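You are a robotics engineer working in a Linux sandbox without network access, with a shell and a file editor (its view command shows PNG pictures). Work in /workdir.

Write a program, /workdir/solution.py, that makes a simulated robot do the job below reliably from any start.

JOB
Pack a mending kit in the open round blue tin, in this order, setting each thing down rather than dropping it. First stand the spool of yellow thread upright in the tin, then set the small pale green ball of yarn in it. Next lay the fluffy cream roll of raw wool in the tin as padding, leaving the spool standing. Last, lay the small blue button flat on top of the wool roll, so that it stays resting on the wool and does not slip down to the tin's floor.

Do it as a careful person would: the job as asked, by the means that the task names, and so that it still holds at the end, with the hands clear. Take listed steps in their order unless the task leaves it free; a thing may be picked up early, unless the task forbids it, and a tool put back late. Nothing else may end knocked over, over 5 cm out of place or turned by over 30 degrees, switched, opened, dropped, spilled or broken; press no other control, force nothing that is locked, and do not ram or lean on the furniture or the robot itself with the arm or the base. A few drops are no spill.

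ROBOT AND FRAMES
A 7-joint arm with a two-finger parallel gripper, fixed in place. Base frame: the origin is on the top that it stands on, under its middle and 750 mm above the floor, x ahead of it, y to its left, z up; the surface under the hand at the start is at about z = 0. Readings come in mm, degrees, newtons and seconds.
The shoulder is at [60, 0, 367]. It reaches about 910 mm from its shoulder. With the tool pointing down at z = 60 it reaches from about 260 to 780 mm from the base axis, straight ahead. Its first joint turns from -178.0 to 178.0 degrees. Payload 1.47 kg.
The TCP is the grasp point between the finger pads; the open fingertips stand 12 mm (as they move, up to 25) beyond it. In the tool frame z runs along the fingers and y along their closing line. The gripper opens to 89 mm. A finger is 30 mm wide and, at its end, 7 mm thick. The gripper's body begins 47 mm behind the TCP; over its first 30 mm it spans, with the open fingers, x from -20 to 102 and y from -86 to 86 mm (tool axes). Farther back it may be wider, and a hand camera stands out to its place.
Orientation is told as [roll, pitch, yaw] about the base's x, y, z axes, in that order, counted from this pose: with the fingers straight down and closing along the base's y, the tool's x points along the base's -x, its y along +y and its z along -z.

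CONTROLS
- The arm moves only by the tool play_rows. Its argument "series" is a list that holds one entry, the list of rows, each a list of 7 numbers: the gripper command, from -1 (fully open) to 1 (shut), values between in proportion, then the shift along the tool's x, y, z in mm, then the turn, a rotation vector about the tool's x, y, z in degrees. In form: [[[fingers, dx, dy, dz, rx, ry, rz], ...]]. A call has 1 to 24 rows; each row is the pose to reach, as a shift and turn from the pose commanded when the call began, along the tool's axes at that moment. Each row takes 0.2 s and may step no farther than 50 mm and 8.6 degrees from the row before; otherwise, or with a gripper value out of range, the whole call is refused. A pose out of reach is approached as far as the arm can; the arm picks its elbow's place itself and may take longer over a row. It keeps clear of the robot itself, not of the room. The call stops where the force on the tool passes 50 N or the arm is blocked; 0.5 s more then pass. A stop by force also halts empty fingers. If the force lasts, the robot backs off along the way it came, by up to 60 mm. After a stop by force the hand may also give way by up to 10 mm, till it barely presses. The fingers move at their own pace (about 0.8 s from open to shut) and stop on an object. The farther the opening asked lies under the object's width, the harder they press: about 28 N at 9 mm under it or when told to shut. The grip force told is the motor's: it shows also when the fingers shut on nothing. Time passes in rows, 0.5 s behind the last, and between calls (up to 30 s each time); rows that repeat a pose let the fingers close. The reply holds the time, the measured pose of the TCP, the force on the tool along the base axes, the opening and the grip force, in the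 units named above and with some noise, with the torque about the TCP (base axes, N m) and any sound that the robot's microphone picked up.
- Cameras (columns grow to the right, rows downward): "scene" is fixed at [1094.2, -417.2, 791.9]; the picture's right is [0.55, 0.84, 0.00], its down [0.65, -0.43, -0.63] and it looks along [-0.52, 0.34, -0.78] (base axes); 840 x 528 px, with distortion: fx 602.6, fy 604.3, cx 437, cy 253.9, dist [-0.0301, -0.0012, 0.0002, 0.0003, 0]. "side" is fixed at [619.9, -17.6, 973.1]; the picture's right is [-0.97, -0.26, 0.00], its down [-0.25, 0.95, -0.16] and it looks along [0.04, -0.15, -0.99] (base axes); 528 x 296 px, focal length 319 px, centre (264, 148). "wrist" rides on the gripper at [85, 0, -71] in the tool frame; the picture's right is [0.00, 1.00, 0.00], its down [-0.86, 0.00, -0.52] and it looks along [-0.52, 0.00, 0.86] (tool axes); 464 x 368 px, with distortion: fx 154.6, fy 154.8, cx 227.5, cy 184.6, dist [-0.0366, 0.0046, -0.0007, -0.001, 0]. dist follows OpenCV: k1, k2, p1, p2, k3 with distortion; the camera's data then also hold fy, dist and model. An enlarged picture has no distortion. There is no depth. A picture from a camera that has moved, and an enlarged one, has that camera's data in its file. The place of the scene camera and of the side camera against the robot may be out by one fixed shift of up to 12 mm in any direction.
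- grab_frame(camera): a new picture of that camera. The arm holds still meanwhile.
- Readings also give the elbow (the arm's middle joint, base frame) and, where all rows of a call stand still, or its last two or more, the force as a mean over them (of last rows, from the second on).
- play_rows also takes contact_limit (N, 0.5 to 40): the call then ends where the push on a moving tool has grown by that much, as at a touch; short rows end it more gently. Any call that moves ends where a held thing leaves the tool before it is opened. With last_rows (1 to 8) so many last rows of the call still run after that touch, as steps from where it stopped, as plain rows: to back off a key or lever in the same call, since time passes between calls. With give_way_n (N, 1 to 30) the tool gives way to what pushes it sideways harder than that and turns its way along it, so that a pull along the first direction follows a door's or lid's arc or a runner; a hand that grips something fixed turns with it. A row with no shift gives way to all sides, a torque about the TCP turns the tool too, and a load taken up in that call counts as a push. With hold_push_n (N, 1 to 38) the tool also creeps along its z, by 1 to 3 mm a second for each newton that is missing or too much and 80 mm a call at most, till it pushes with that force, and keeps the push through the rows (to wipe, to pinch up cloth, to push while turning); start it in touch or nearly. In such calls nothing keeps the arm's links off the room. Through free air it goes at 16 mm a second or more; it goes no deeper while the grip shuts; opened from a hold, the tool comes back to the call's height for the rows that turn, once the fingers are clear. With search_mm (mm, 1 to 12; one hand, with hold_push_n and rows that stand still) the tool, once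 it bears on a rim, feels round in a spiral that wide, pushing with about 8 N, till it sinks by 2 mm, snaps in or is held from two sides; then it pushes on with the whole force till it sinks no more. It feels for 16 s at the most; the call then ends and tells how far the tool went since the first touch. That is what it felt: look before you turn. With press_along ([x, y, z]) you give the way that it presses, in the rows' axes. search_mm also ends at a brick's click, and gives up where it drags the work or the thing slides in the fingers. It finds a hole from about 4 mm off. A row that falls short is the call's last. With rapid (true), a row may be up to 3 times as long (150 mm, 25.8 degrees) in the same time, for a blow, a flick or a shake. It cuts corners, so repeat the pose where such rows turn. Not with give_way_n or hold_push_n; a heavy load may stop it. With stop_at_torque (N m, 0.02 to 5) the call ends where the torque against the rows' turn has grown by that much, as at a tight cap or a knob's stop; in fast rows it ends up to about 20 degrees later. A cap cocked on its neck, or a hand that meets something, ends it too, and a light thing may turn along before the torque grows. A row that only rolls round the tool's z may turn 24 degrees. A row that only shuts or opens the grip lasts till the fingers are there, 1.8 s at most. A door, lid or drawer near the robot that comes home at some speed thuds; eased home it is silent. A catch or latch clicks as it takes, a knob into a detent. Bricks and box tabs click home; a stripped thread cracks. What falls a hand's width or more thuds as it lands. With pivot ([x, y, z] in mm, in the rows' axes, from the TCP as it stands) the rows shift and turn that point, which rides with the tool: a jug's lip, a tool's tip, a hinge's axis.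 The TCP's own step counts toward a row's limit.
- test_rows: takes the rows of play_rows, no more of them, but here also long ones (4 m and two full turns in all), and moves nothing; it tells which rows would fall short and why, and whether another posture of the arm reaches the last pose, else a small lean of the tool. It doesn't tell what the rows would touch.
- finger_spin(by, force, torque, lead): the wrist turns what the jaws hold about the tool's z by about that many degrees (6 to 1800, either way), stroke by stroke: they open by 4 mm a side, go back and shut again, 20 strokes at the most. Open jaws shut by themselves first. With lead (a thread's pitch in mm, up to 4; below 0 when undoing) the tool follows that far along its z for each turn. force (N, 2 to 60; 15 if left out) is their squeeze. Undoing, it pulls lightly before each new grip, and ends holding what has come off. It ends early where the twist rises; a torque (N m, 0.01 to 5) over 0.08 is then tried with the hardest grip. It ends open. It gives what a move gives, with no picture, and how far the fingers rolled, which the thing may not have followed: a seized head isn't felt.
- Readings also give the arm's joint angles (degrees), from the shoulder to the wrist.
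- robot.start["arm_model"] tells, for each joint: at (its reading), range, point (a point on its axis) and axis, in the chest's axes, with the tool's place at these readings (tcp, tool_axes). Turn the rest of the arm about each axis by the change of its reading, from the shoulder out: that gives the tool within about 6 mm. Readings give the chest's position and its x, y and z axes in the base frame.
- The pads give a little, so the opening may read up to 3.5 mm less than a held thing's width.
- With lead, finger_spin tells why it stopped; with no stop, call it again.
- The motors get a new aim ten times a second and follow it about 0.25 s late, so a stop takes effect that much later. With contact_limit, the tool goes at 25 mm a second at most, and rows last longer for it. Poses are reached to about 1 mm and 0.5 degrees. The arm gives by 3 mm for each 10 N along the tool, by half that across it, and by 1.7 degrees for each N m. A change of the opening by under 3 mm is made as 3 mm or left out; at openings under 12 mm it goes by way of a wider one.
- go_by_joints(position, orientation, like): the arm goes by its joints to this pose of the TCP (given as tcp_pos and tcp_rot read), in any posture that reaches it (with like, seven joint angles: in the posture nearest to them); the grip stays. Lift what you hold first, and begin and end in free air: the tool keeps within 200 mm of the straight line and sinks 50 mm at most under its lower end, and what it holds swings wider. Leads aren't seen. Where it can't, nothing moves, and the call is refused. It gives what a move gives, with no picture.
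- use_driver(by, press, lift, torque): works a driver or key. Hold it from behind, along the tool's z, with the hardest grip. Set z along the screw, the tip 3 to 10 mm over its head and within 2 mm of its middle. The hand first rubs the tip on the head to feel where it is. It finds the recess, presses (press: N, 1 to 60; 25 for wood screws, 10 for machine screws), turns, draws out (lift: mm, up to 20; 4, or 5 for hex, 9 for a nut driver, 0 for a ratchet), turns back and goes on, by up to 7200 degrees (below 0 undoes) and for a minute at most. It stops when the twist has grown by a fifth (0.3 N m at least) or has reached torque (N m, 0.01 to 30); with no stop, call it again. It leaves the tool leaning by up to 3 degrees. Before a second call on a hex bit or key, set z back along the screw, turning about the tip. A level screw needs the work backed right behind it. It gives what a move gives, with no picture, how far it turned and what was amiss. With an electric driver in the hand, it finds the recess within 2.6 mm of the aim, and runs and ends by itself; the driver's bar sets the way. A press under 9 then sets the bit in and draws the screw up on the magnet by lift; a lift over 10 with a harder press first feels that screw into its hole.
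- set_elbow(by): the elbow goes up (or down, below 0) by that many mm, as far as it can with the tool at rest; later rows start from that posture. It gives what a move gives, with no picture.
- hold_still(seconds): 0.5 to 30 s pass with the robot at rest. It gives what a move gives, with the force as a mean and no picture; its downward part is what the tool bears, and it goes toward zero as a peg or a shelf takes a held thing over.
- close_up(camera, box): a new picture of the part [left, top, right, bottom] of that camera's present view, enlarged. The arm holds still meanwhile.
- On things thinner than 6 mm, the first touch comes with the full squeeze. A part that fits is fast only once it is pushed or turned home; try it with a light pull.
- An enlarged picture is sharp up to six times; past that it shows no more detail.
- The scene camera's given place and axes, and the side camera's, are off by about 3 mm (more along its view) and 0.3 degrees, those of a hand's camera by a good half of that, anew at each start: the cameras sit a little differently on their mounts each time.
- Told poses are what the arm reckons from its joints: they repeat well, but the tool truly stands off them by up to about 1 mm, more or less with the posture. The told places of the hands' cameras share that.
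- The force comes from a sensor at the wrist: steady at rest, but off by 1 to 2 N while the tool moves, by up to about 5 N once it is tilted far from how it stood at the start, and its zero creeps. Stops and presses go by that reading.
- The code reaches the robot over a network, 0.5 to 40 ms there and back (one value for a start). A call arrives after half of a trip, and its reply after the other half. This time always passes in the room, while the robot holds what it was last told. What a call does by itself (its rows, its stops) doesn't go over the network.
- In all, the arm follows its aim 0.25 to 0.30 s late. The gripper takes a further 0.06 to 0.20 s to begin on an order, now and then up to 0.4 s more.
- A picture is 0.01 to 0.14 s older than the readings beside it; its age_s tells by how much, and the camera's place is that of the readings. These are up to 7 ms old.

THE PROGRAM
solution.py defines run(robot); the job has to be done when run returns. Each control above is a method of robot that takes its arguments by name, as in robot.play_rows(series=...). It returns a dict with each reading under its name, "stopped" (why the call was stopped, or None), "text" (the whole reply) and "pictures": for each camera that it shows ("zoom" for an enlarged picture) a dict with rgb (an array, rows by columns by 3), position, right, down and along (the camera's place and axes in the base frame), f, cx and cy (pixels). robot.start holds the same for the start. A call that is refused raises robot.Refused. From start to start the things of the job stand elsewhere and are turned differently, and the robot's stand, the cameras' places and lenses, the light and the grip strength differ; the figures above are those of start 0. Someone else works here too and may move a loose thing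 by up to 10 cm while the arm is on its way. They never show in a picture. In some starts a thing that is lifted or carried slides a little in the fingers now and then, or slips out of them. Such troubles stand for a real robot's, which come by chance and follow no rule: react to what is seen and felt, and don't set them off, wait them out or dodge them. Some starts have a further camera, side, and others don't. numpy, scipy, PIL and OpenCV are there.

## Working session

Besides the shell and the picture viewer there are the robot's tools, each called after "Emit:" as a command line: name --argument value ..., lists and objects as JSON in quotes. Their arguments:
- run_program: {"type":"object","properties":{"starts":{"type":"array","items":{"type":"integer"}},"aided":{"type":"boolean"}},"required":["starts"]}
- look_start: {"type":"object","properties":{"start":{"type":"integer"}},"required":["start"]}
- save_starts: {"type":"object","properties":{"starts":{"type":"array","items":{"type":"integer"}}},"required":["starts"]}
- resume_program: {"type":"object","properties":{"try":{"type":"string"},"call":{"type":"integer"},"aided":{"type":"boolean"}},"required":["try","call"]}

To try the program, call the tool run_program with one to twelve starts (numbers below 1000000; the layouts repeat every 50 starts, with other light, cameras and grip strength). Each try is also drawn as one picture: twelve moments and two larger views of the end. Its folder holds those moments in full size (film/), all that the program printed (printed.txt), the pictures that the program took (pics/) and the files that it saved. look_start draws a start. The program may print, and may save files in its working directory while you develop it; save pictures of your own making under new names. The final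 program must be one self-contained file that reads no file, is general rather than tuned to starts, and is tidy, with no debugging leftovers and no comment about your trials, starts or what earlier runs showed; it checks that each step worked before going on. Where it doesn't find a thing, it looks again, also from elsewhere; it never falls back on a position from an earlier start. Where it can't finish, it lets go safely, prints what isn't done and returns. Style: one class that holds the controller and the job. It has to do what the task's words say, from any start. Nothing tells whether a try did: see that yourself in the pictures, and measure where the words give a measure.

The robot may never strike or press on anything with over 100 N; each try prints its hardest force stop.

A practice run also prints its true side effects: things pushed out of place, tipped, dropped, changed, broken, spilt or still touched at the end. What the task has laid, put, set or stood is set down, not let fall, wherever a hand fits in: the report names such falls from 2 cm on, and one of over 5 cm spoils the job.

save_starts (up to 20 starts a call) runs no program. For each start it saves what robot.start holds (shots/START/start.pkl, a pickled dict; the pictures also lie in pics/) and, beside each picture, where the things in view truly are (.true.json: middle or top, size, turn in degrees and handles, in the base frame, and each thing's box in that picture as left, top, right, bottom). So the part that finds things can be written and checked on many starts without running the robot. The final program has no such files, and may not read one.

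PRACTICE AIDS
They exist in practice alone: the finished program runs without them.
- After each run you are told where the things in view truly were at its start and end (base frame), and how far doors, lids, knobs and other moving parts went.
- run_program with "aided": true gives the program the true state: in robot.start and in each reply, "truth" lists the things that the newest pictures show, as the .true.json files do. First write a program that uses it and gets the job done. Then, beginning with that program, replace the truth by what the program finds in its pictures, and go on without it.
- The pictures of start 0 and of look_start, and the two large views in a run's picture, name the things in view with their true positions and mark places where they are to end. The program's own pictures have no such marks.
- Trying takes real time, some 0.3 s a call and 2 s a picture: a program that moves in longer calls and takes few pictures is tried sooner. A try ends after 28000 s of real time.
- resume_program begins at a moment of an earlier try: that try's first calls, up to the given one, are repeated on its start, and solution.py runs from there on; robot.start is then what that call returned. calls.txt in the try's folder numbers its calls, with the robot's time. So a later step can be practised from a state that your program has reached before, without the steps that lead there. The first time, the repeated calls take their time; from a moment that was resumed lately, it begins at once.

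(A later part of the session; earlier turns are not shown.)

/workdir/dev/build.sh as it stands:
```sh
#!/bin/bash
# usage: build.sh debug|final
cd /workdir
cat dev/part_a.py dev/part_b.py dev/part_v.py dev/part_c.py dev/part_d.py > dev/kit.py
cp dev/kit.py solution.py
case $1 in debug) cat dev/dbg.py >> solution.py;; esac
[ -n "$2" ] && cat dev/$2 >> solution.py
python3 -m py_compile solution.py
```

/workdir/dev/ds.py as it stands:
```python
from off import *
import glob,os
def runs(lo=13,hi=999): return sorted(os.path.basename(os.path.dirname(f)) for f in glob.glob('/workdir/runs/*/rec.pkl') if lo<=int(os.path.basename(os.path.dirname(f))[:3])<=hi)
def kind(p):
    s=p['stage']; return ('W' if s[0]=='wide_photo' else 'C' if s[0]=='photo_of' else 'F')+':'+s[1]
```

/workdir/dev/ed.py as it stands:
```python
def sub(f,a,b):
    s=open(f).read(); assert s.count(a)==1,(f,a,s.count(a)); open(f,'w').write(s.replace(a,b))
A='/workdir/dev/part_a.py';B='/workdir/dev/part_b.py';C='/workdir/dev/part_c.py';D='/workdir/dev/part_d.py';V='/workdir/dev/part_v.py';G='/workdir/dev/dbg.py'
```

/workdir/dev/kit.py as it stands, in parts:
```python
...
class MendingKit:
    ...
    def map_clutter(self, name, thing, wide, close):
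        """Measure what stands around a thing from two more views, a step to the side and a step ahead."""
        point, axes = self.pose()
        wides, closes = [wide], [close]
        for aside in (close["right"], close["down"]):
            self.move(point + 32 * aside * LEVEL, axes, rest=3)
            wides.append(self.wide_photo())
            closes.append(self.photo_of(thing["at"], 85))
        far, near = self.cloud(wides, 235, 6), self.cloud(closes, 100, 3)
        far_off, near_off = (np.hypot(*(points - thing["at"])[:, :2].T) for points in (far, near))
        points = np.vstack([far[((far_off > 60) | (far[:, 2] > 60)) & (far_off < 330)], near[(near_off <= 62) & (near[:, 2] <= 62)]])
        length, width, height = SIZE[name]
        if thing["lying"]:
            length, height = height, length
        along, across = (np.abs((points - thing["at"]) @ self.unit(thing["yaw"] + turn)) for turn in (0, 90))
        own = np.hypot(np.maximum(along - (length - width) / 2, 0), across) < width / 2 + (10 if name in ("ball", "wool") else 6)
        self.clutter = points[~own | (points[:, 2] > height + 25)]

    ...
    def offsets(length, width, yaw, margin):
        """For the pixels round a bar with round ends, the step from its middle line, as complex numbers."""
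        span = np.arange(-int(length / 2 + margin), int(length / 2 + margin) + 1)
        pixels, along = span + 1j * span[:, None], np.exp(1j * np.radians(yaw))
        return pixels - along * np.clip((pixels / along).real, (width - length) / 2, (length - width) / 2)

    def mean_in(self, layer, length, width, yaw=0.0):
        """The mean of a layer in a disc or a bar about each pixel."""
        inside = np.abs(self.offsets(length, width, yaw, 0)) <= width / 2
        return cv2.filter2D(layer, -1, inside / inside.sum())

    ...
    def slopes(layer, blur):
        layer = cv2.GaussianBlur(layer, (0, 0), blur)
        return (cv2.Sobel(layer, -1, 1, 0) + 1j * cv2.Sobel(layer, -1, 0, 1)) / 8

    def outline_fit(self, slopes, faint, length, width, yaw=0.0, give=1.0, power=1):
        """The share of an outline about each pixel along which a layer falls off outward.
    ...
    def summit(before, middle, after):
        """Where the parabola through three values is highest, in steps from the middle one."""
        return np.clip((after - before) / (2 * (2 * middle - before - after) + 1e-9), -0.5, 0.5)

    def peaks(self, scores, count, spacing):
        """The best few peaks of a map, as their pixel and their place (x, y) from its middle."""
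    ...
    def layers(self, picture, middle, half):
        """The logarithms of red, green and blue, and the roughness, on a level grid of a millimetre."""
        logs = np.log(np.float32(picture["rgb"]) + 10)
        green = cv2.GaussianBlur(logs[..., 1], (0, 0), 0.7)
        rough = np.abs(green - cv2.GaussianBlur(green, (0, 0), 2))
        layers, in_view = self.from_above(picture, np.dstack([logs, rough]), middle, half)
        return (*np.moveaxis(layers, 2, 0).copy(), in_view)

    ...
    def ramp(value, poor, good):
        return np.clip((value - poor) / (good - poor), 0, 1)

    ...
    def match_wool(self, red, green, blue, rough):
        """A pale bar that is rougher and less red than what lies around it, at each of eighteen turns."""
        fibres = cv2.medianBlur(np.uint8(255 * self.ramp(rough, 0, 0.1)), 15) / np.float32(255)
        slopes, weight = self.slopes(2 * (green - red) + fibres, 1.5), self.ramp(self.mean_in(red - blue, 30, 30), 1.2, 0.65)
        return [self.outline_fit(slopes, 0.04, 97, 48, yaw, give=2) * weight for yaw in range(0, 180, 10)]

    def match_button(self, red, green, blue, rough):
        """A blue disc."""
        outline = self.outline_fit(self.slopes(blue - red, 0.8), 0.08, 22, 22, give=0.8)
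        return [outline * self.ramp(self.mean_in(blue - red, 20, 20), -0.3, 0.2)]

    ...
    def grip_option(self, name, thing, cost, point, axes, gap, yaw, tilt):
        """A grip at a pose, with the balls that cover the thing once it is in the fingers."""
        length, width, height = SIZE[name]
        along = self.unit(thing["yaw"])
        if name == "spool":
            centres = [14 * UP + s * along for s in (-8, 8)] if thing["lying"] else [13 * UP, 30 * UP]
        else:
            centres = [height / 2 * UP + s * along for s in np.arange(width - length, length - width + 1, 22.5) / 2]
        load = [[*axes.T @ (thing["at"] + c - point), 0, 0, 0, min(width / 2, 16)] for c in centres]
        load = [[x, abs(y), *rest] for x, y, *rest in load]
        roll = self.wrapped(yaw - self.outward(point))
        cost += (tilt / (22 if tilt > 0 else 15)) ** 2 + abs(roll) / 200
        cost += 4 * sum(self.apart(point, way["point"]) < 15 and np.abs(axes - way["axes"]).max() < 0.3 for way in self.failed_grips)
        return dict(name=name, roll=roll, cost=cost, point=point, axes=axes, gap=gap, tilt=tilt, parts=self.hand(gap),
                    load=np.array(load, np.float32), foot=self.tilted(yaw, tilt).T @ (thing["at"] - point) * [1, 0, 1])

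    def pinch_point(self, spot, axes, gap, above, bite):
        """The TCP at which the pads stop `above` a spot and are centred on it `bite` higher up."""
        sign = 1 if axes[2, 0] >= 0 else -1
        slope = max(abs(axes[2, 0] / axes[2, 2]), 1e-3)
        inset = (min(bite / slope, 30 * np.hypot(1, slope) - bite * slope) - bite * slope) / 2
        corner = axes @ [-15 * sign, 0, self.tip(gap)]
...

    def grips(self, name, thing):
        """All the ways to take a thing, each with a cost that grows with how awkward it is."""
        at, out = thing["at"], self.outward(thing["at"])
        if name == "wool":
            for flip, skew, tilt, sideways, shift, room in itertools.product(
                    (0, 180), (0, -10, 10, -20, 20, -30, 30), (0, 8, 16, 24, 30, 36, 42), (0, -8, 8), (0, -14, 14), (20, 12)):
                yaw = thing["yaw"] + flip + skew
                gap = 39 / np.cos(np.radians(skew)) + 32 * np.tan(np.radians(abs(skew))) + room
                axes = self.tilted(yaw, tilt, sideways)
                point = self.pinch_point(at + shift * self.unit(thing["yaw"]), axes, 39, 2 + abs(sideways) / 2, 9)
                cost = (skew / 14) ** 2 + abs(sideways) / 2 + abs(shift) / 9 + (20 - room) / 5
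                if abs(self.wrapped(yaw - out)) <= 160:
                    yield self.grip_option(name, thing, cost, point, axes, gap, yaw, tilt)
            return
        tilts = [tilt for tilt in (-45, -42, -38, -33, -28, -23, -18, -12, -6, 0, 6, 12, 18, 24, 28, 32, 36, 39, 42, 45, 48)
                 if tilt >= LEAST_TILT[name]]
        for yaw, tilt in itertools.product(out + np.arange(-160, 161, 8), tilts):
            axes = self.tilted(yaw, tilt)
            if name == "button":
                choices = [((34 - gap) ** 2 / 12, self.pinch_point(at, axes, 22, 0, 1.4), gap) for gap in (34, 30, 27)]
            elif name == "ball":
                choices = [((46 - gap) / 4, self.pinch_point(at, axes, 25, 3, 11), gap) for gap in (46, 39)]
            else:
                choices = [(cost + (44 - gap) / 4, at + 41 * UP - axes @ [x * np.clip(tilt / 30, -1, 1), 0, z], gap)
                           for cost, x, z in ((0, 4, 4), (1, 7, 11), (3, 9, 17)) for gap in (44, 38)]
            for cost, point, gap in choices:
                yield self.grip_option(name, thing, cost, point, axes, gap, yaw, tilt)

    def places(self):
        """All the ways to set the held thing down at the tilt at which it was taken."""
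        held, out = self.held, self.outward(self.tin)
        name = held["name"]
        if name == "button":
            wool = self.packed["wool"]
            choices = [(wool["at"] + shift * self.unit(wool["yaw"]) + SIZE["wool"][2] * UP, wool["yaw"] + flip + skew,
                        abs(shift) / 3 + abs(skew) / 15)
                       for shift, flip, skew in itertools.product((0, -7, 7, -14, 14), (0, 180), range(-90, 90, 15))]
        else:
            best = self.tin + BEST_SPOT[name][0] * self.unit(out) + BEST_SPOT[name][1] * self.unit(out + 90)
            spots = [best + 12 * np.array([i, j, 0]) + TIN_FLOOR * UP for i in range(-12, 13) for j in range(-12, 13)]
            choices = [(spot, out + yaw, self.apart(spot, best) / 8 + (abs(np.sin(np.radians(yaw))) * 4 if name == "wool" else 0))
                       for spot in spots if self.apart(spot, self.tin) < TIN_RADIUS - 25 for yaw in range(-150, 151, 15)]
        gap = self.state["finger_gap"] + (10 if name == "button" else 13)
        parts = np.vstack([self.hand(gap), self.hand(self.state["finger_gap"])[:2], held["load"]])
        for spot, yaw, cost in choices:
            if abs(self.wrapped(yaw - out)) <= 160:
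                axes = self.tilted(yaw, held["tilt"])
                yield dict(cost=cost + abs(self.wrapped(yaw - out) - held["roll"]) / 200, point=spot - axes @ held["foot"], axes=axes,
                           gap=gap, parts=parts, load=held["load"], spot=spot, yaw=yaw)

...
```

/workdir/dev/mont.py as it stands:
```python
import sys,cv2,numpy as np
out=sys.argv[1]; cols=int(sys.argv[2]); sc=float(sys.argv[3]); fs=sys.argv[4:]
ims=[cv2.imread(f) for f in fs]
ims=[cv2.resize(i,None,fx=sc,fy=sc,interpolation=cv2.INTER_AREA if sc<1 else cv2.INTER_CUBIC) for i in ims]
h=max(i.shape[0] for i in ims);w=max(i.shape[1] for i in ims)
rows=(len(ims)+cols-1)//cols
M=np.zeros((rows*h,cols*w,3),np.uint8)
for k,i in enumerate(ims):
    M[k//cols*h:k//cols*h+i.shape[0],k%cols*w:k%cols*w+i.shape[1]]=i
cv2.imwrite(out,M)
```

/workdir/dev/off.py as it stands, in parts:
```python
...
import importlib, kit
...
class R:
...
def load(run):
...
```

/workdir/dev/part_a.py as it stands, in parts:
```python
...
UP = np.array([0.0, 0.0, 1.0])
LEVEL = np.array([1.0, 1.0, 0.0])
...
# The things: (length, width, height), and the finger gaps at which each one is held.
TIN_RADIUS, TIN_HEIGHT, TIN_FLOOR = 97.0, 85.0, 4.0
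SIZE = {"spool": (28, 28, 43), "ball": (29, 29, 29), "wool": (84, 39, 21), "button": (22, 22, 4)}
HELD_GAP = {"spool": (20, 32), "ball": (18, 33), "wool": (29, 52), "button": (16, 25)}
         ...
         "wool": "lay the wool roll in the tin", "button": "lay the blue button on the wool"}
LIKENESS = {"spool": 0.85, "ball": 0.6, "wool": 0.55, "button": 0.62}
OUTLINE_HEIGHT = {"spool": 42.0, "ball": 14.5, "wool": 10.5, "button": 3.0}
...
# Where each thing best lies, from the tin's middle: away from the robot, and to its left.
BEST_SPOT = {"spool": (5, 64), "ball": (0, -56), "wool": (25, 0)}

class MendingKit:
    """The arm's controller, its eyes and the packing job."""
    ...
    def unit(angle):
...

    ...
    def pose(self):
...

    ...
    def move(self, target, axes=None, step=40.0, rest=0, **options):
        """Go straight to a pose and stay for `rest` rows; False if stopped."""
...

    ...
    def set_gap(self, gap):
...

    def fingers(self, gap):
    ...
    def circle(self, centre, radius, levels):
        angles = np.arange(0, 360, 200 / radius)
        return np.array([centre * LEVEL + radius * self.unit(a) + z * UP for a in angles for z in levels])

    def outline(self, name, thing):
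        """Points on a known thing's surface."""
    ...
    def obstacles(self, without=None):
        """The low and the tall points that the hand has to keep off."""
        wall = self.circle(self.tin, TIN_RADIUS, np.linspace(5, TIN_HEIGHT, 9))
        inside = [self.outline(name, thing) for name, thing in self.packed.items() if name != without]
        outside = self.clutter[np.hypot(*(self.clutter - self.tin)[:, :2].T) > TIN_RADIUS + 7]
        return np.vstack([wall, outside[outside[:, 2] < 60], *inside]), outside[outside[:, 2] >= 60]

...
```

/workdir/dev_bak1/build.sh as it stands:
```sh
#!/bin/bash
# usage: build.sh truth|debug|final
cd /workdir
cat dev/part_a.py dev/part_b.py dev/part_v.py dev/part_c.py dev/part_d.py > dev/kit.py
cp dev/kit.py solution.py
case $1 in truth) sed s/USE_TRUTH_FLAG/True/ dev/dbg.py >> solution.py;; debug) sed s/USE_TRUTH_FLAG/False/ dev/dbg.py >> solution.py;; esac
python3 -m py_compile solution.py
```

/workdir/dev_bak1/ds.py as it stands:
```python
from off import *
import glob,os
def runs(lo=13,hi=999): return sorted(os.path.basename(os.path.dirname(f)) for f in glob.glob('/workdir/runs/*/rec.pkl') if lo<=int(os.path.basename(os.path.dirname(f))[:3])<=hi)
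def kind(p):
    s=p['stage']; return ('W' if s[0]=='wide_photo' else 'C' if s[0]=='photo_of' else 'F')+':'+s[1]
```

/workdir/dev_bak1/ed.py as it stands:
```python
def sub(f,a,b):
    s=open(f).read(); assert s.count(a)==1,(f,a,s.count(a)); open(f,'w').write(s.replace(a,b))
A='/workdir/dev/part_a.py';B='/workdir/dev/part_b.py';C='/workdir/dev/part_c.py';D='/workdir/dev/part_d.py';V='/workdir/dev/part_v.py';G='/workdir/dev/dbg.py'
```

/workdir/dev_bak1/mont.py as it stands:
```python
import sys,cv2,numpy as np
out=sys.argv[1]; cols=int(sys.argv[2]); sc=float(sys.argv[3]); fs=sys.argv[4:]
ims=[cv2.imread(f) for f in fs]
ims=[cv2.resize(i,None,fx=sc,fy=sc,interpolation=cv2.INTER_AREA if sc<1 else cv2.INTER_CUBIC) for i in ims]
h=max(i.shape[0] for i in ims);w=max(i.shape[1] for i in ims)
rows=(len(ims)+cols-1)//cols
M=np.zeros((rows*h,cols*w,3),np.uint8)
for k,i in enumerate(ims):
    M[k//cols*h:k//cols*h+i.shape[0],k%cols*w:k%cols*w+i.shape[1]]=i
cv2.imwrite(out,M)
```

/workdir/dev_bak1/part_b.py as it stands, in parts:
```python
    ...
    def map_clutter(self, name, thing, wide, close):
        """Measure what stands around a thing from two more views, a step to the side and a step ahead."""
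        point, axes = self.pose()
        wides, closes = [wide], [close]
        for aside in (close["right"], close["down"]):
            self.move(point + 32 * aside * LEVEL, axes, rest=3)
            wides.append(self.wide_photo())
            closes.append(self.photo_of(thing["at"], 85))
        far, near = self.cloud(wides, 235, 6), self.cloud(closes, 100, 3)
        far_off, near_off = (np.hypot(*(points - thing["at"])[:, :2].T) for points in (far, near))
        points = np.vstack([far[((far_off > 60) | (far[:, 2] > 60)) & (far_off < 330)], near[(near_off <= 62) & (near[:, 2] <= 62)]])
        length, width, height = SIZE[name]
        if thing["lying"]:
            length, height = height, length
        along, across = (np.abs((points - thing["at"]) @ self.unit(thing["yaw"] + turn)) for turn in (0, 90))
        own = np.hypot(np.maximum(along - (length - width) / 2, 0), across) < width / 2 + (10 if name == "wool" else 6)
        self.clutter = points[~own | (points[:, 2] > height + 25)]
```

View /workdir/dev/m1.png

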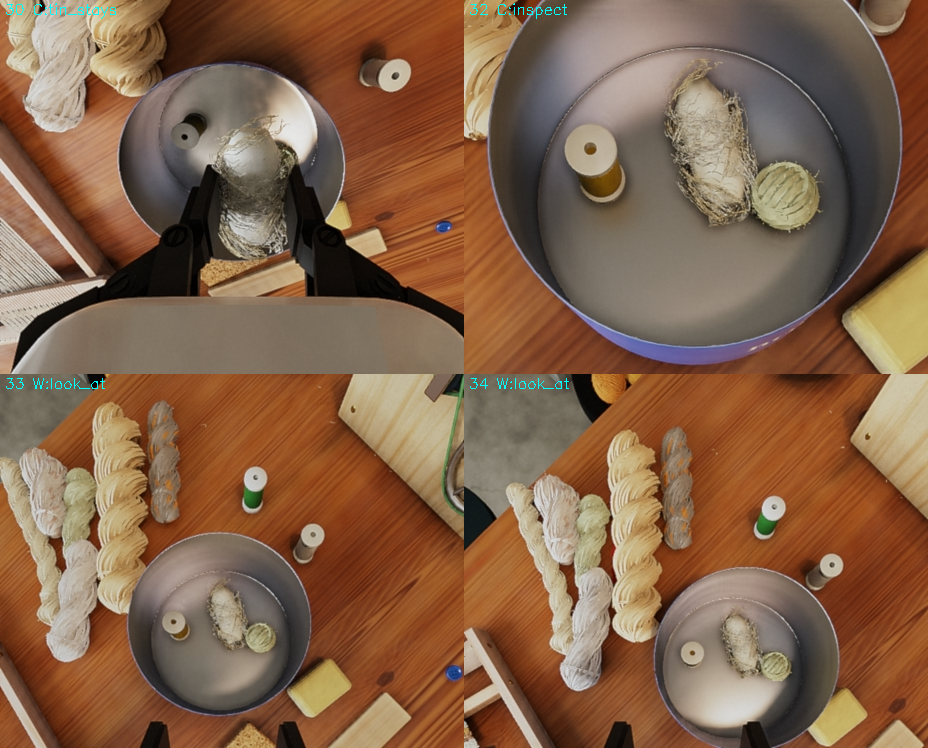

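```bash
cd /workdir; sed -n '94,107p' runs/017_start3/calls.txt; cat > dev/exp3.py <<'E'


def run(robot):
    m=MendingKit(robot); m.grip=1.0
    def tin():
        t=[t for t in m.state.get('truth',[]) if t['name']=='bobbin tin']; return t[0]['centre'] if t else None
    p,a=m.pose(); print(m.state['tcp_pos'],m.state['tcp_rot'],tin())
    for z in (72,60,50,42,36,32.5):
        m.move(np.array([498.8,445.9,z]),a,step=5,rest=2); print(z,m.state['tcp_pos'],m.state['force'],tin())
    robot.close_up(camera='scene',box=[330,130,560,330]); robot.close_up(camera='side',box=[0,0,528,296])
    for g in (44,48,52,56):
        m.set_gap(g); m.move(np.array([498.8,445.9,32.5]),a,rest=3); print('gap',m.state['finger_gap'],m.state['force'],tin())
    robot.grab_frame(camera='scene')
    for z in (36,42,50,60,72):
        m.move(np.array([498.8,445.9,z]),a,step=5,rest=2); print(z,m.state['tcp_pos'],m.state['force'],tin())
E
dev/build.sh final exp3.py
```

```text
94 183.0 s play_rows
95 183.7 s play_rows
96 185.3 s play_rows
97 189.5 s play_rows
98 189.5 s close_up
99 191.2 s play_rows
100 193.6 s play_rows
101 198.1 s play_rows
102 199.7 s play_rows
103 201.7 s play_rows
104 202.4 s play_rows
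105 203.2 s play_rows
106 205.6 s play_rows
107 208.0 s play_rows
```

Emit:
resume_program --try "017_start3" --call 98 --aided true

```text
start 3: the program ran to its end; ended at 214 s after 18 calls; force stops 0; side effects: none; picture: runs/018_start3/film.png
truly, at the start (base frame, mm): thread spool middle [716.0, 471.0, 22.0], turned -74.0 degrees; bobbin tin middle [470.0, 430.0, 43.0], turned 0.0 degrees; small green yarn ball middle [322.0, 649.0, 14.0]; roll of raw wool middle [719.0, 240.0, 11.0], turned -27.0 degrees; button middle [671.0, 171.0, 2.0], turned -125.0 degrees; warp thread middle [128.0, 425.0, 23.0]; warp thread middle [123.0, 426.0, 23.0]; warp thread middle [117.0, 428.0, 23.0]; warp thread middle [113.0, 429.0, 23.0]; warp thread middle [107.0, 430.0, 23.0]; warp thread middle [102.0, 432.0, 23.0]; warp thread middle [96.0, 433.0, 23.0]; warp thread middle [92.0, 434.0, 23.0]; warp thread middle [86.0, 436.0, 23.0]; warp thread middle [81.0, 437.0, 23.0]; warp thread middle [75.0, 435.0, 23.0]
truly, at the end (base frame, mm): thread spool middle [445.0, 478.0, 26.0], turned 46.0 degrees; bobbin tin middle [475.0, 429.0, 43.0], turned -1.0 degrees; small green yarn ball middle [514.0, 393.0, 18.0]; roll of raw wool middle [505.0, 446.0, 15.0], turned 61.0 degrees; button middle [671.0, 171.0, 2.0], turned -125.0 degrees; thread spool middle [640.0, 435.0, 22.0], turned 0.0 degrees; waxing sponge middle [520.0, 290.0, 14.0]; thread spool middle [640.0, 535.0, 22.0], turned 80.0 degrees; thick straw skein middle [494.0, 633.0, 27.0]; white skein middle [368.0, 597.0, 19.0]; small red skein middle [463.0, 639.0, 8.0]; sanding block middle [370.0, 290.0, 15.0], turned 4.0 degrees; grey and orange skein middle [584.0, 649.0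, 17.0]; pale green skein middle [460.0, 687.0, 16.0]; wide shed stick middle [435.0, 195.0, 4.0], turned 0.0 degrees; thin cream skein middle [387.0, 699.0, 13.0]
truly, parts that move: licker-in roller turns from 0 (shut) to 360 (open) degrees: 0 at the start, 0 to 0 on the way, 0 at the end; drum carder crank turns from 0 (shut) to 360 (open) degrees: 0 at the start, 0 to 0 on the way, 0 at the end
[499.1, 445.8, 157.2] [0.0, 8.3, -118.5] [470.0, 430.0, 43.0]
72 [498.5, 446.0, 71.9] [0.2, -0.1, -0.4] [470.0, 430.0, 43.0]
60 [498.8, 445.9, 60.0] [0.1, -0.5, -0.6] [470.0, 430.0, 43.0]
50 [498.9, 445.9, 50.0] [0.1, -0.3, -0.3] [470.0, 430.0, 43.0]
42 [499.0, 445.9, 42.3] [0.2, -0.1, 0.0] [470.0, 430.0, 43.0]
36 [498.8, 445.5, 35.7] [0.2, -0.2, -0.3] [470.0, 430.0, 43.0]
32.5 [498.9, 445.5, 32.7] [-0.1, 0.0, -0.4] [470.0, 430.0, 43.0]
gap 44.4 [0.2, 0.1, 0.0] [471.0, 430.0, 43.0]
gap 47.9 [-1.2, 0.6, -0.1] [471.0, 430.0, 43.0]
gap 52.0 [-1.1, 1.1, 0.6] [474.0, 429.0, 43.0]
gap 55.9 [-0.5, -0.4, 0.1] [475.0, 429.0, 43.0]
36 [498.9, 446.4, 36.4] [0.0, 0.1, -0.6] [475.0, 429.0, 43.0]
42 [498.0, 445.7, 41.2] [0.2, -0.1, -0.4] [475.0, 429.0, 43.0]
50 [499.4, 445.5, 50.6] [0.0, -0.1, -0.4] [475.0, 429.0, 43.0]
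60 [498.0, 446.3, 59.8] [0.4, 0.1, -0.6] [475.0, 429.0, 43.0]
72 [498.9, 445.4, 72.3] [0.1, 0.0, -0.4] [475.0, 429.0, 43.0]
```

```bash
cd /workdir; ls runs/018_start3/pics | grep png | tr '\n' ' '; f=$(ls runs/018_start3/pics/*zoom.png | head -1); g=$(ls runs/018_start3/pics/*wrist.png | tail -1); python3 dev/mont.py dev/m1.png 2 1.3 $f $(ls runs/018_start3/pics/*zoom.png | tail -1)
```

```text
122_zoom.png 130_zoom.png 131_zoom.png 137_scene.png ls: cannot access 'runs/018_start3/pics/*wrist.png': No such file or directory
```

View /workdir/dev/m1.png

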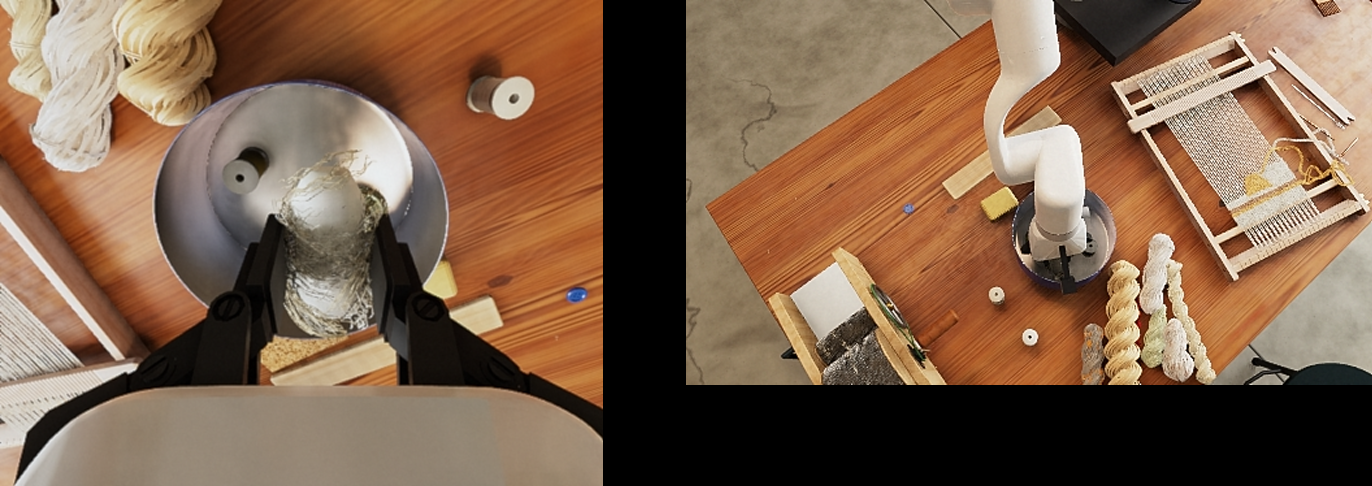

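```bash
cd /workdir; python3 - <<'E'
import json
T=json.load(open('shots/3/pics/000_scene.true.json')); T=T if isinstance(T,list) else T['things']
for t in T:
    if t['name'] in ('bobbin tin','button','roll of raw wool','small green yarn ball'): print(t)
E
cat dev/t4.py; cat dev/t2.py
```

```text
{'name': 'bobbin tin', 'centre': [470.0, 430.0, 43.0], 'size': [196.0, 196.0, 85.0], 'yaw': 0.0, 'tilt': 0, 'foot_top_z': [0.0, 85.0], 'box': [362, 170, 506, 315]}
{'name': 'small green yarn ball', 'centre': [322.0, 649.0, 14.0], 'corners': [[318.0, 668.0, 14.0], [306.0, 643.0, 12.0], [328.0, 632.0, 16.0], [340.0, 654.0, 9.0]], 'top_z': 29.0, 'box': [354, 128, 379, 151]}
{'name': 'roll of raw wool', 'centre': [719.0, 240.0, 11.0], 'size': [84.0, 39.0, 21.0], 'yaw': -27.0, 'tilt': 0, 'foot_top_z': [0.0, 21.0], 'box': [569, 368, 643, 424]}
{'name': 'button', 'centre': [671.0, 171.0, 2.0], 'size': [22.0, 21.0, 4.0], 'yaw': -125.0, 'tilt': 0, 'foot_top_z': [0.0, 4.0], 'box': [558, 436, 576, 454]}
from off import *
import kit,sys,time,itertools
st=pickle.load(open('/workdir/shots/1/start.pkl','rb'))
def chain(best,tin,tilts,skew=0,verbose=False):
    kit.BEST_SPOT.update(best); m=MendingKit(R(st)); m.tin=np.array(tin,float); res=[]
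    for name,tilt in zip(STEPS,tilts):
        key=(str(best),tuple(tin),tuple(tilts[:len(res)+1]),skew if len(res)>1 else 0)
        if key not in cache:
            th=dict(at=np.array([500.,0,0]),yaw=-skew if name=='wool' else 0,lying=False); axes=m.tilted(0,tilt)
            pt={'spool':th['at']+41*UP-axes@[7*np.clip(tilt/30,-1,1),0,11],'ball':m.pinch_point(th['at'],axes,25,3,11),'wool':m.pinch_point(th['at'],axes,39,2,9),'button':m.pinch_point(th['at'],axes,22,0,1.4)}[name]
            m.held=m.grip_option(name,th,0,pt,axes,40,0,tilt); m.state=dict(st,finger_gap={'spool':27.6,'ball':24,'wool':46 if skew else 39,'button':22}[name])
            w=m.best_way(m.places(),m.obstacles(['wool'] if name=='button' else []),keep=15)
            cache[key]=(w['spot'],w['yaw'],w['least'],w['total']) if w else None
        c=cache[key]
        if c is None: res.append(None); break
        m.packed[name]=dict(at=c[0],yaw=c[1],lying=False); o=m.outward(m.tin); q=c[0]-m.tin
        res.append((round(q@m.unit(o)),round(q@m.unit(o+90)),round(c[2])))
    return res
cache={}
best=eval(sys.argv[1])
for tilts,skew in [((28,0,0,0),0),((28,0,42,-33),20),((-42,0,42,45),0),((-45,18,42,-33),20),((48,32,16,-33),0),((0,0,42,32),20),((0,24,0,-33),0)]:
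    t=time.time(); print(tilts,skew,chain(best,(470,430,0),tilts,skew),round(time.time()-t),flush=True)
from off import *
import time,sys
def plans(run,names):
  d,m=load(run); P=d['pics']; done=set()
  for k in range(len(P)-5):
    name=P[k]['item']
    if not(P[k+2]['stage'][:2]==['wide_photo','map_clutter'] and P[k]['stage'][1]=='study') or name not in names or name in done: continue
    done.add(name)
    t=P[k]['truth'][name]; c=np.array(t['centre'])*LEVEL; m.tin=np.array(P[k]['truth']['tin']['centre'])*LEVEL
    m.packed={n:dict(at=np.array(P[k]['truth'][n]['centre'])*LEVEL+4*UP,yaw=P[k]['truth'][n].get('yaw',0),lying=False) for n in list(STEPS)[:list(STEPS).index(name)]}
    it=iter([P[k+2],P[k+4]]); it2=iter([P[k+3],P[k+5]])
    m.move=lambda *a,**k:True; m.wide_photo=lambda:next(it); m.photo_of=lambda *a:next(it2)
    th=dict(at=c,yaw=t.get('yaw',0),lying=False); m.map_clutter(name,th,P[k],P[k+1])
    def show(w,t0):
        if not w: print('   none'); return
        y,l=m.yaw_and_lean(w['axes'])
        print(run,name,'y',round(m.wrapped(y-m.outward(w['point']))),'tilt',round(l@m.unit(y)),'gap',round(w['gap']),'cost',round(w['cost'],1),round(w['total'],1),'least',round(w['least'],1),np.round(w['corners'][1:3]-w['point']).astype(int).tolist(),round(time.time()-t0,1))
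    t0=time.time(); w=m.best_way(m.grips(name,th),m.obstacles()); show(w,t0)
    m.held=w; m.state=dict(m.state,finger_gap={'spool':27.6,'ball':24,'wool':40,'button':22}[name])
    t0=time.time(); show(m.best_way(m.places(),m.obstacles(['wool'] if name=='button' else []),keep=15),t0)
for a in sys.argv[1:]:
    r,n=a.split(':'); plans(r,n.split(','))
```

```bash
cd /workdir; grep -n -E "spot ball pic .* 10 |PICK ball" runs/017_start3/log.txt | cut -c1-120; awk '$2>118 && $2<126' runs/017_start3/calls.txt; awk '$1>110 && $1<126' runs/017_start3/joints.txt; cat > dev/exp3.py <<'E'


def run(robot):
    m=MendingKit(robot)
    def ball():
        t=[t for t in m.state.get('truth',[]) if t['name']=='small green yarn ball']; return (t[0]['centre'],t[0].get('corners'),t[0].get('top_z')) if t else None
    print(m.state['tcp_pos'],m.state['finger_gap'],ball())
    for g in (42,38,35,32,29,26,23,20,0,30,36,42):
        m.fingers(g); print(g,'gap',m.state['finger_gap'],m.state['grip_force'],m.state['force'],ball())
        if g==0: robot.close_up(camera='wrist',box=[170,160,290,260])
E
dev/build.sh final exp3.py
```

```text
24:113.9   spot ball pic 19 10 [322.1 650.3   0. ] -5  0.71 sure n 1 err [0.1 1.3] cpu 0.1
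25:121.6 PICK ball True gap 24.0 ([324.0, 650.0, 24.0], None, None)
58 118.8 s play_rows
59 120.4 s play_rows
60 121.6 s play_rows
61 123.2 s play_rows
62 123.9 s play_rows
63 125.5 s play_rows
110.8 [62, 54, 8, 50, -1, 74, 111] [324, 650, 250] move/approach/pick
113.9 [62, 66, 7, 58, -1, 54, 110] [322, 650, 69] move/follow/approach
117.3 [63, 71, 7, 56, -1, 52, 110] [324, 650, 34] move/follow/grasp
118.8 [63, 71, 7, 56, -1, 52, 110] [324, 650, 30] move/grasp/pick
120.4 [63, 71, 7, 55, -1, 52, 110] [323, 650, 30] grasp/pick/pick
121.6 [63, 70, 7, 56, -1, 52, 110] [324, 650, 40] move/follow/grasp
123.2 [62, 66, 7, 59, 0, 54, 110] [323, 649, 70] move/<genexpr>/follow
123.9 [63, 67, 7, 57, -1, 55, 109] [323, 650, 69] move/<genexpr>/follow
125.5 [62, 57, 7, 59, 0, 62, 110] [323, 649, 158] move/follow/carry
```

Emit:
resume_program --try "017_start3" --call 58 --aided true

```text
start 3: the program ran to its end; ended at 137 s after 13 calls; force stops 0; side effects: none; picture: runs/019_start3/film.png
truly, at the start (base frame, mm): thread spool middle [716.0, 471.0, 22.0], turned -74.0 degrees; bobbin tin middle [470.0, 430.0, 43.0], turned 0.0 degrees; small green yarn ball middle [322.0, 649.0, 14.0]; roll of raw wool middle [719.0, 240.0, 11.0], turned -27.0 degrees; button middle [671.0, 171.0, 2.0], turned -125.0 degrees; warp thread middle [128.0, 425.0, 23.0]; warp thread middle [123.0, 426.0, 23.0]; warp thread middle [117.0, 428.0, 23.0]; warp thread middle [113.0, 429.0, 23.0]; warp thread middle [107.0, 430.0, 23.0]; warp thread middle [102.0, 432.0, 23.0]; warp thread middle [96.0, 433.0, 23.0]; warp thread middle [92.0, 434.0, 23.0]; warp thread middle [86.0, 436.0, 23.0]; warp thread middle [81.0, 437.0, 23.0]; warp thread middle [75.0, 435.0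, 23.0]
truly, at the end (base frame, mm): thread spool middle [440.0, 479.0, 26.0], turned 47.0 degrees; bobbin tin middle [470.0, 430.0, 43.0], turned 0.0 degrees; small green yarn ball middle [323.0, 650.0, 14.0]; roll of raw wool middle [719.0, 240.0, 11.0], turned -27.0 degrees; button middle [671.0, 171.0, 2.0], turned -125.0 degrees; white skein middle [368.0, 597.0, 19.0]; thin cream skein middle [387.0, 699.0, 13.0]; pale green skein middle [460.0, 687.0, 16.0]; small red skein middle [463.0, 639.0, 8.0]; speckled white skein middle [451.0, 731.0, 21.0]; thick straw skein middle [494.0, 633.0, 27.0]; grey and orange skein middle [584.0, 649.0, 17.0]; weaving loom middle [44.0, 506.0, 13.0], turned -104.0 degrees; warp thread middle [128.0, 425.0, 23.0]; warp thread middle [123.0, 426.0, 23.0]; warp thread middle [117.0, 428.0, 23.0]
truly, parts that move: licker-in roller turns from 0 (shut) to 360 (open) degrees: 0 at the start, 0 to 0 on the way, 0 at the end; drum carder crank turns from 0 (shut) to 360 (open) degrees: 0 at the start, 0 to 0 on the way, 0 at the end
[323.3, 649.9, 30.1] 46.1 ([322.0, 649.0, 14.0], [[318.0, 668.0, 14.0], [306.0, 643.0, 12.0], [328.0, 632.0, 16.0], [340.0, 654.0, 9.0]], 29.0)
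42 gap 42.0 0.0 [0.2, -0.1, -0.5] ([322.0, 649.0, 14.0], [[318.0, 668.0, 14.0], [306.0, 643.0, 12.0], [328.0, 632.0, 16.0], [340.0, 654.0, 9.0]], 29.0)
38 gap 38.1 0.0 [0.4, -0.3, -0.2] ([322.0, 649.0, 14.0], [[318.0, 668.0, 14.0], [306.0, 643.0, 12.0], [328.0, 632.0, 16.0], [340.0, 654.0, 9.0]], 29.0)
35 gap 35.2 0.7 [0.3, -0.3, -0.3] ([322.0, 649.0, 14.0], [[318.0, 668.0, 14.0], [306.0, 643.0, 11.0], [325.0, 631.0, 12.0], [341.0, 647.0, 16.0]], 29.0)
32 gap 32.5 2.4 [0.1, -0.4, 0.1] ([322.0, 649.0, 14.0], [[318.0, 668.0, 14.0], [306.0, 653.0, 13.0], [325.0, 631.0, 12.0], [341.0, 647.0, 16.0]], 29.0)
29 gap 30.4 5.6 [-0.2, -0.6, 0.1] ([323.0, 649.0, 14.0], [[318.0, 668.0, 14.0], [306.0, 653.0, 13.0], [325.0, 631.0, 12.0], [341.0, 647.0, 16.0]], 29.0)
26 gap 28.4 9.3 [-0.1, -0.3, 0.9] ([323.0, 649.0, 13.0], [[318.0, 668.0, 14.0], [306.0, 653.0, 13.0], [326.0, 632.0, 11.0], [342.0, 647.0, 15.0]], 28.0)
23 gap 26.4 14.8 [-0.1, -0.4, 1.3] ([323.0, 650.0, 13.0], [[319.0, 668.0, 15.0], [307.0, 654.0, 13.0], [326.0, 632.0, 11.0], [342.0, 647.0, 15.0]], 29.0)
20 gap 25.7 19.3 [-0.3, -0.6, 1.6] ([323.0, 650.0, 13.0], [[318.0, 668.0, 15.0], [307.0, 654.0, 13.0], [329.0, 632.0, 15.0], [342.0, 647.0, 16.0]], 29.0)
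0 gap 24.5 25.0 [-0.1, -0.5, 1.1] ([323.0, 650.0, 14.0], [[318.0, 668.0, 15.0], [307.0, 654.0, 13.0], [329.0, 632.0, 15.0], [342.0, 647.0, 16.0]], 29.0)
30 gap 30.4 4.0 [0.2, 0.0, 0.3] ([323.0, 650.0, 13.0], [[319.0, 668.0, 15.0], [306.0, 653.0, 13.0], [326.0, 632.0, 11.0], [342.0, 648.0, 15.0]], 28.0)
36 gap 36.4 0.0 [0.1, 0.1, -0.2] ([323.0, 650.0, 14.0], [[319.0, 669.0, 14.0], [306.0, 644.0, 12.0], [325.0, 631.0, 12.0], [341.0, 654.0, 9.0]], 29.0)
42 gap 42.3 0.0 [0.2, -0.3, -0.3] ([323.0, 650.0, 14.0], [[319.0, 669.0, 14.0], [306.0, 644.0, 12.0], [326.0, 631.0, 12.0], [341.0, 654.0, 9.0]], 29.0)
```

```bash
cd /workdir && python3 - <<'E'
import sys; sys.path.insert(0,'dev')
from ed import *
sub(A,'"ball": (29, 29, 29)','"ball": (37, 37, 29)')
sub(A,"TIN_RADIUS, TIN_HEIGHT, TIN_FLOOR = 97.0, 85.0, 4.0","TIN_RADIUS, TIN_HEIGHT, TIN_FLOOR, TIN_WALL = 97.0, 85.0, 4.0, 6.0")
sub(A,"wall = self.circle(self.tin, TIN_RADIUS, np.linspace(5, TIN_HEIGHT, 9))","wall = [self.circle(self.tin, radius, np.linspace(5, TIN_HEIGHT, 9)) for radius in (TIN_RADIUS - TIN_WALL, TIN_RADIUS)]")
sub(A,"np.vstack([wall, outside","np.vstack([*wall, outside")
sub(A,"np.arange(0, 360, 200 / radius)","np.arange(0, 360, 280 / radius)")
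sub(B,'(10 if name in ("ball", "wool") else 6)','(10 if name == "wool" else 6)')
sub(C,"min(width / 2, 16)]","width / 2]")
sub(C,"[((46 - gap) / 4, self.pinch_point(at, axes, 25, 3, 11), gap) for gap in (46, 39)]","[((52 - gap) / 4, self.pinch_point(at, axes, 25, 3, 11), gap) for gap in (52, 45)]")
sub(C,'gap = self.state["finger_gap"] + (10 if name == "button" else 13)','gap = max(self.state["finger_gap"], SIZE[name][1]) + 10')
s=open('dev/t4.py').read().replace("m.obstacles(['wool'] if name=='button' else [])","m.obstacles('wool' if name=='button' else None)")
open('dev/t4.py','w').write(s)
E
dev/build.sh debug; cd dev; (python3 t4.py "{}" > o1.txt &  python3 t4.py '{"spool":(-5,56),"ball":(-10,-54),"wool":(20,0)}' > o2.txt; wait); cat o1.txt o2.txt
```

```text
(28, 0, 0, 0) 0 [(5, 64, 8), (0, -39, 11), (34, 8, 6), (34, 8, 12)] 13
(28, 0, 42, -33) 20 [(5, 64, 8), (0, -39, 11), (42, 17, 4), (48, 20, 2)] 11
(-42, 0, 42, 45) 0 [(22, 64, 5), (0, -39, 11), (42, 0, 0), (42, 0, 10)] 15
(-45, 18, 42, -33) 20 [(22, 64, 5), (0, -56, 13), (42, 0, 4), (28, 0, 3)] 15
(48, 32, 16, -33) 0 [(5, 64, 7), (0, -56, 10), (25, 0, 7), (19, -3, 7)] 4
(0, 0, 42, 32) 20 [(13, 55, 10), (0, -39, 11), (-42, 19, 1), (-42, 19, 13)] 12
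(0, 24, 0, -33) 0 [(13, 55, 10), (0, -56, 12), (42, 0, 7), (28, 0, 3)] 4
(28, 0, 0, 0) 0 [(-5, 56, 8), (-10, -37, 12), (29, 8, 8), (29, 8, 14)] 13
(28, 0, 42, -33) 20 [(-5, 56, 8), (-10, -37, 12), (45, -9, 3), (59, -13, 2)] 12
(-42, 0, 42, 45) 0 [(21, 64, 6), (-10, -37, 12), (45, -9, 3), (45, -9, 10)] 16
(-45, 18, 42, -33) 20 [(-13, 65, 5), (-10, -54, 11), (45, -9, 3), (31, -9, 1)] 16
(48, 32, 16, -33) 0 [(4, 64, 7), (-10, -54, 9), (20, 0, 7), (13, -2, 9)] 5
(0, 0, 42, 32) 20 [(-5, 56, 9), (-10, -37, 12), (45, -9, 3), (45, -9, 16)] 11
(0, 24, 0, -33) 0 [(-5, 56, 9), (-10, -54, 9), (20, 0, 8), (13, 0, 9)] 3
```

```bash
cd /workdir/dev; cat > x5.py <<'E'
from ds import *
out=[]
for r in runs():
    d,m=load(r)
    for p in d['pics']:
        T=p['truth']
        if p['held'] or 'tin' not in T or 'wool' not in T: continue
        tin=np.array(T['tin']['centre'])*LEVEL; w=np.array(T['wool']['centre'],float); intin=w[2]>13
        st=p['stage']; k=None
        if st[0]=='photo_of' and st[1]=='inspect': k='Cin' if intin else 'absent'
        elif st[0]=='wide_photo' and 'inspect' in st and intin: k='Win'
        elif st[0]=='photo_of' and st[1]=='study' and p['item']=='wool' and not intin: k='C'
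        elif p['idx']==0: k='O'
        if k is None or (k=='absent' and 'ball' in T and T['ball']['centre'][2]<16): continue
        if k in('Cin','Win') and p['item']=='button' and np.random.rand()<0.5: continue
        c=(tin if k=='absent' else np.round(w*LEVEL))+(14.5 if k in('Cin','Win','absent') else 10.5)*UP
        out.append(dict(run=r,idx=p['idx'],k=k,L=m.layers(p,c,130 if k=='absent' else 75)[:4],yaw=T['wool']['yaw']))
pickle.dump(out,open('wool.pkl','wb')); print(len(out))
E
python3 x5.py; cat > x6.py <<'E'
from off import *
import collections
cv2.setNumThreads(1)
D=pickle.load(open('wool.pkl','rb')); m=MendingKit(R({})); np.set_printoptions(precision=1,suppress=True)
def ev(f,L=97,W=48,give=2,faint=0.04,blur=1.5):
    S=collections.defaultdict(list)
    for d in D:
        sl=m.slopes(f(*d['L']),blur); n=len(sl)//2
        yaws=range(0,180,15) if d['k']=='absent' else d['yaw']+np.array([-8,0,8])
        fits=np.array([m.outline_fit(sl,faint,L,W,y,give=give) for y in yaws]); reach=62 if d['k']=='absent' else 12
        sc=fits.max(0)*(np.abs(m.offsets(0,0,0,n))<=reach); px,pl=next(m.peaks(sc,1,0)); t=fits[(slice(None),*px)]
        S[d['k']].append([sc[px],pl@m.unit(d['yaw']),pl@m.unit(d['yaw']+90),8*m.summit(*t[:3])])
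    print('  '+' | '.join('%s %.2f/%.2f'%(k,np.array(v)[:,0].max() if k=='absent' else np.array(v)[:,0].min(),np.median(np.array(v)[:,0]))+('' if k in('absent','Win','O') else ' '+str(np.abs(np.array(v))[:,1:].max(0))) for k,v in sorted(S.items())),flush=True)
def med(x,lo,hi,k): return cv2.medianBlur(np.uint8(255*m.ramp(x,lo,hi)),k)/np.float32(255)
V=[lambda: ev(lambda r,g,b,t: 2*(g-r)+med(t,0,.1,15)),
 lambda: ev(lambda r,g,b,t: 2*(g-r)+med(np.log(t+.004),-5.5,-2,15)*2),
 lambda: ev(lambda r,g,b,t: 1*(g-r)+med(np.log(t+.004),-5.5,-2,15)*2),
 lambda: ev(lambda r,g,b,t: 2*np.minimum(g-r,-0.25)+med(np.log(t+.004),-5.5,-2,15)*2),
 lambda: ev(lambda r,g,b,t: 2*np.minimum(g-r,-0.25)+med(np.log(t+.01),-4.6,-2.3,15)*2,100,51),
 lambda: ev(lambda r,g,b,t: 2*np.minimum(g-r,-0.25)+med(t,0,.1,15)),
]
if __name__=='__main__':
  for i in range(int(sys.argv[1]),len(V),2): print(i,end=''); V[i]()
E
time (python3 x6.py 0 > o1.txt & python3 x6.py 1 >o2.txt; wait); cat o1.txt o2.txt
```

```text
170
0  C 0.60/0.69 [5.2 2.6 1.4] | Cin 0.41/0.58 [8.2 2.8 3.2] | O 0.57/0.66 | Win 0.35/0.48 | absent 0.34/0.28
2  C 0.65/0.70 [5.3 2.6 1.2] | Cin 0.52/0.66 [7.4 2.9 3.1] | O 0.45/0.58 | Win 0.43/0.52 | absent 0.40/0.32
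4  C 0.65/0.71 [4.8 2.6 1.9] | Cin 0.55/0.68 [8.3 3.  3.1] | O 0.54/0.66 | Win 0.49/0.59 | absent 0.37/0.31
1  C 0.68/0.73 [5.3 2.7 1.1] | Cin 0.52/0.65 [7.3 2.9 4. ] | O 0.57/0.66 | Win 0.42/0.52 | absent 0.40/0.33
3  C 0.67/0.72 [5.3 2.5 1.2] | Cin 0.52/0.66 [7.8 3.  2.4] | O 0.48/0.63 | Win 0.43/0.52 | absent 0.41/0.32
5  C 0.59/0.68 [5.1 2.4 1.5] | Cin 0.46/0.58 [8.3 2.8 2.2] | O 0.46/0.62 | Win 0.39/0.48 | absent 0.32/0.25
real	1m14.180s
user	2m23.661s
sys	0m1.337s
```

```bash
cd /workdir && python3 - <<'E'
import sys; sys.path.insert(0,'dev')
from ed import *
s=open(V).read()
i=s.index("        fibres = cv2.medianBlur"); j=s.index("    def match_button")
s=s[:i]+'''        fibres = cv2.medianBlur(np.uint8(255 * self.ramp(np.log(rough + 0.01), -4.6, -2.3)), 15) / np.float32(255)
        slopes = self.slopes(np.minimum(green - red, -0.25) + fibres, 1.5)
        pale = self.ramp(self.mean_in(red - blue, 30, 30), 1.2, 0.65)
        return [self.outline_fit(slopes, 0.02, 100, 51, yaw, give=2) * pale for yaw in range(0, 180, 10)]

'''+s[j:]
open(V,'w').write(s)
sub(A,'"wool": 0.55','"wool": 0.58')
sub(A,'BEST_SPOT = {"spool": (5, 64), "ball": (0, -56), "wool": (25, 0)}','BEST_SPOT = {"spool": (-5, 58), "ball": (-10, -54), "wool": (20, 0)}')
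sub(A,'''        """The low and the tall points that the hand has to keep off."""''','''        """The points that the hand has to keep off, and those to give a wider berth: tall things and the spool."""''')
sub(A,'''        inside = [self.outline(name, thing) for name, thing in self.packed.items() if name != without]
''','''        inside = {name: self.outline(name, thing) for name, thing in self.packed.items() if name != without}
        spool = inside.pop("spool", np.empty((0, 3)))
''')
sub(A,"np.vstack([*wall, outside[outside[:, 2] < 60], *inside]), outside[outside[:, 2] >= 60]","np.vstack([*wall, outside[outside[:, 2] < 60], *inside.values()]), np.vstack([outside[outside[:, 2] >= 60], spool])")
E
dev/build.sh debug; cd dev; sed -i 's/res.append((round(q@m.unit(o)),round(q@m.unit(o+90)),round(c\[2\])))/res.append((round(q@m.unit(o)),round(q@m.unit(o+90)),round(c[2]),c[4]))/; s/w\[.total.\]) if w/w["total"],round(m.clearance(w["point"],w["axes"],w["parts"],m.obstacles()[1]))) if w/' t4.py;  (python3 t4.py "{}" > o1.txt &  python3 t4.py '{"spool":(-15,62),"ball":(-15,-54),"wool":(20,-5)}' > o2.txt; wait); cat o1.txt o2.txt
```

```text
(28, 0, 0, 0) 0 [(-5, 58, 13, 20), (-10, -37, 12, 20), (37, 0, 6, 20), (37, 0, 16, 20)] 16
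(28, 0, 42, -33) 20 [(-5, 58, 13, 20), (-10, -37, 12, 20), (45, -9, 1, 11), (31, -9, 1, 20)] 12
(-42, 0, 42, 45) 0 [(-13, 67, 5, 20), (-10, -37, 12, 20), (45, -9, 3, 17), (45, -9, 10, 20)] 17
(-45, 18, 42, -33) 20 [(4, 66, 5, 20), (-10, -54, 11, 20), (45, -9, 3, 11), (31, -9, 1, 20)] 18
(48, 32, 16, -33) 0 [(-5, 58, 6, 20), (-10, -54, 9, 20), (37, 0, 12, 13), (23, 0, 5, 20)] 13
(0, 0, 42, 32) 20 [(-5, 58, 8, 20), (-10, -37, 12, 20), (45, -9, 1, 11), (45, -9, 15, 20)] 14
(0, 24, 0, -33) 0 [(-5, 58, 8, 20), (-10, -54, 9, 20), (28, -9, 8, 20), (21, -9, 6, 20)] 7
(28, 0, 0, 0) 0 [(-15, 62, 9, 20), (-15, -37, 7, 20), (29, 3, 7, 20), (29, 3, 15, 20)] 15
(28, 0, 42, -33) 20 [(-15, 62, 9, 20), (-15, -37, 7, 20), (46, 3, 3, 10), (32, -1, 2, 20)] 13
(-42, 0, 42, 45) 0 [(-49, 46, 6, 20), (-15, -37, 7, 20), (46, 3, 4, 18), (46, 3, 10, 20)] 18
(-45, 18, 42, -33) 20 [(-49, 46, 5, 20), (-15, -54, 13, 20), (46, 3, 4, 14), (32, 3, 0, 20)] 18
(48, 32, 16, -33) 0 [(-15, 62, 8, 20), (-15, -54, 10, 20), (29, 3, 15, 15), (22, 3, 7, 20)] 6
(0, 0, 42, 32) 20 [(-7, 53, 9, 20), (-15, -37, 7, 20), (45, -14, 2, 11), (45, -14, 13, 20)] 16
(0, 24, 0, -33) 0 [(-7, 53, 9, 20), (-15, -54, 12, 20), (37, -5, 7, 20), (23, -5, 4, 19)] 8
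```

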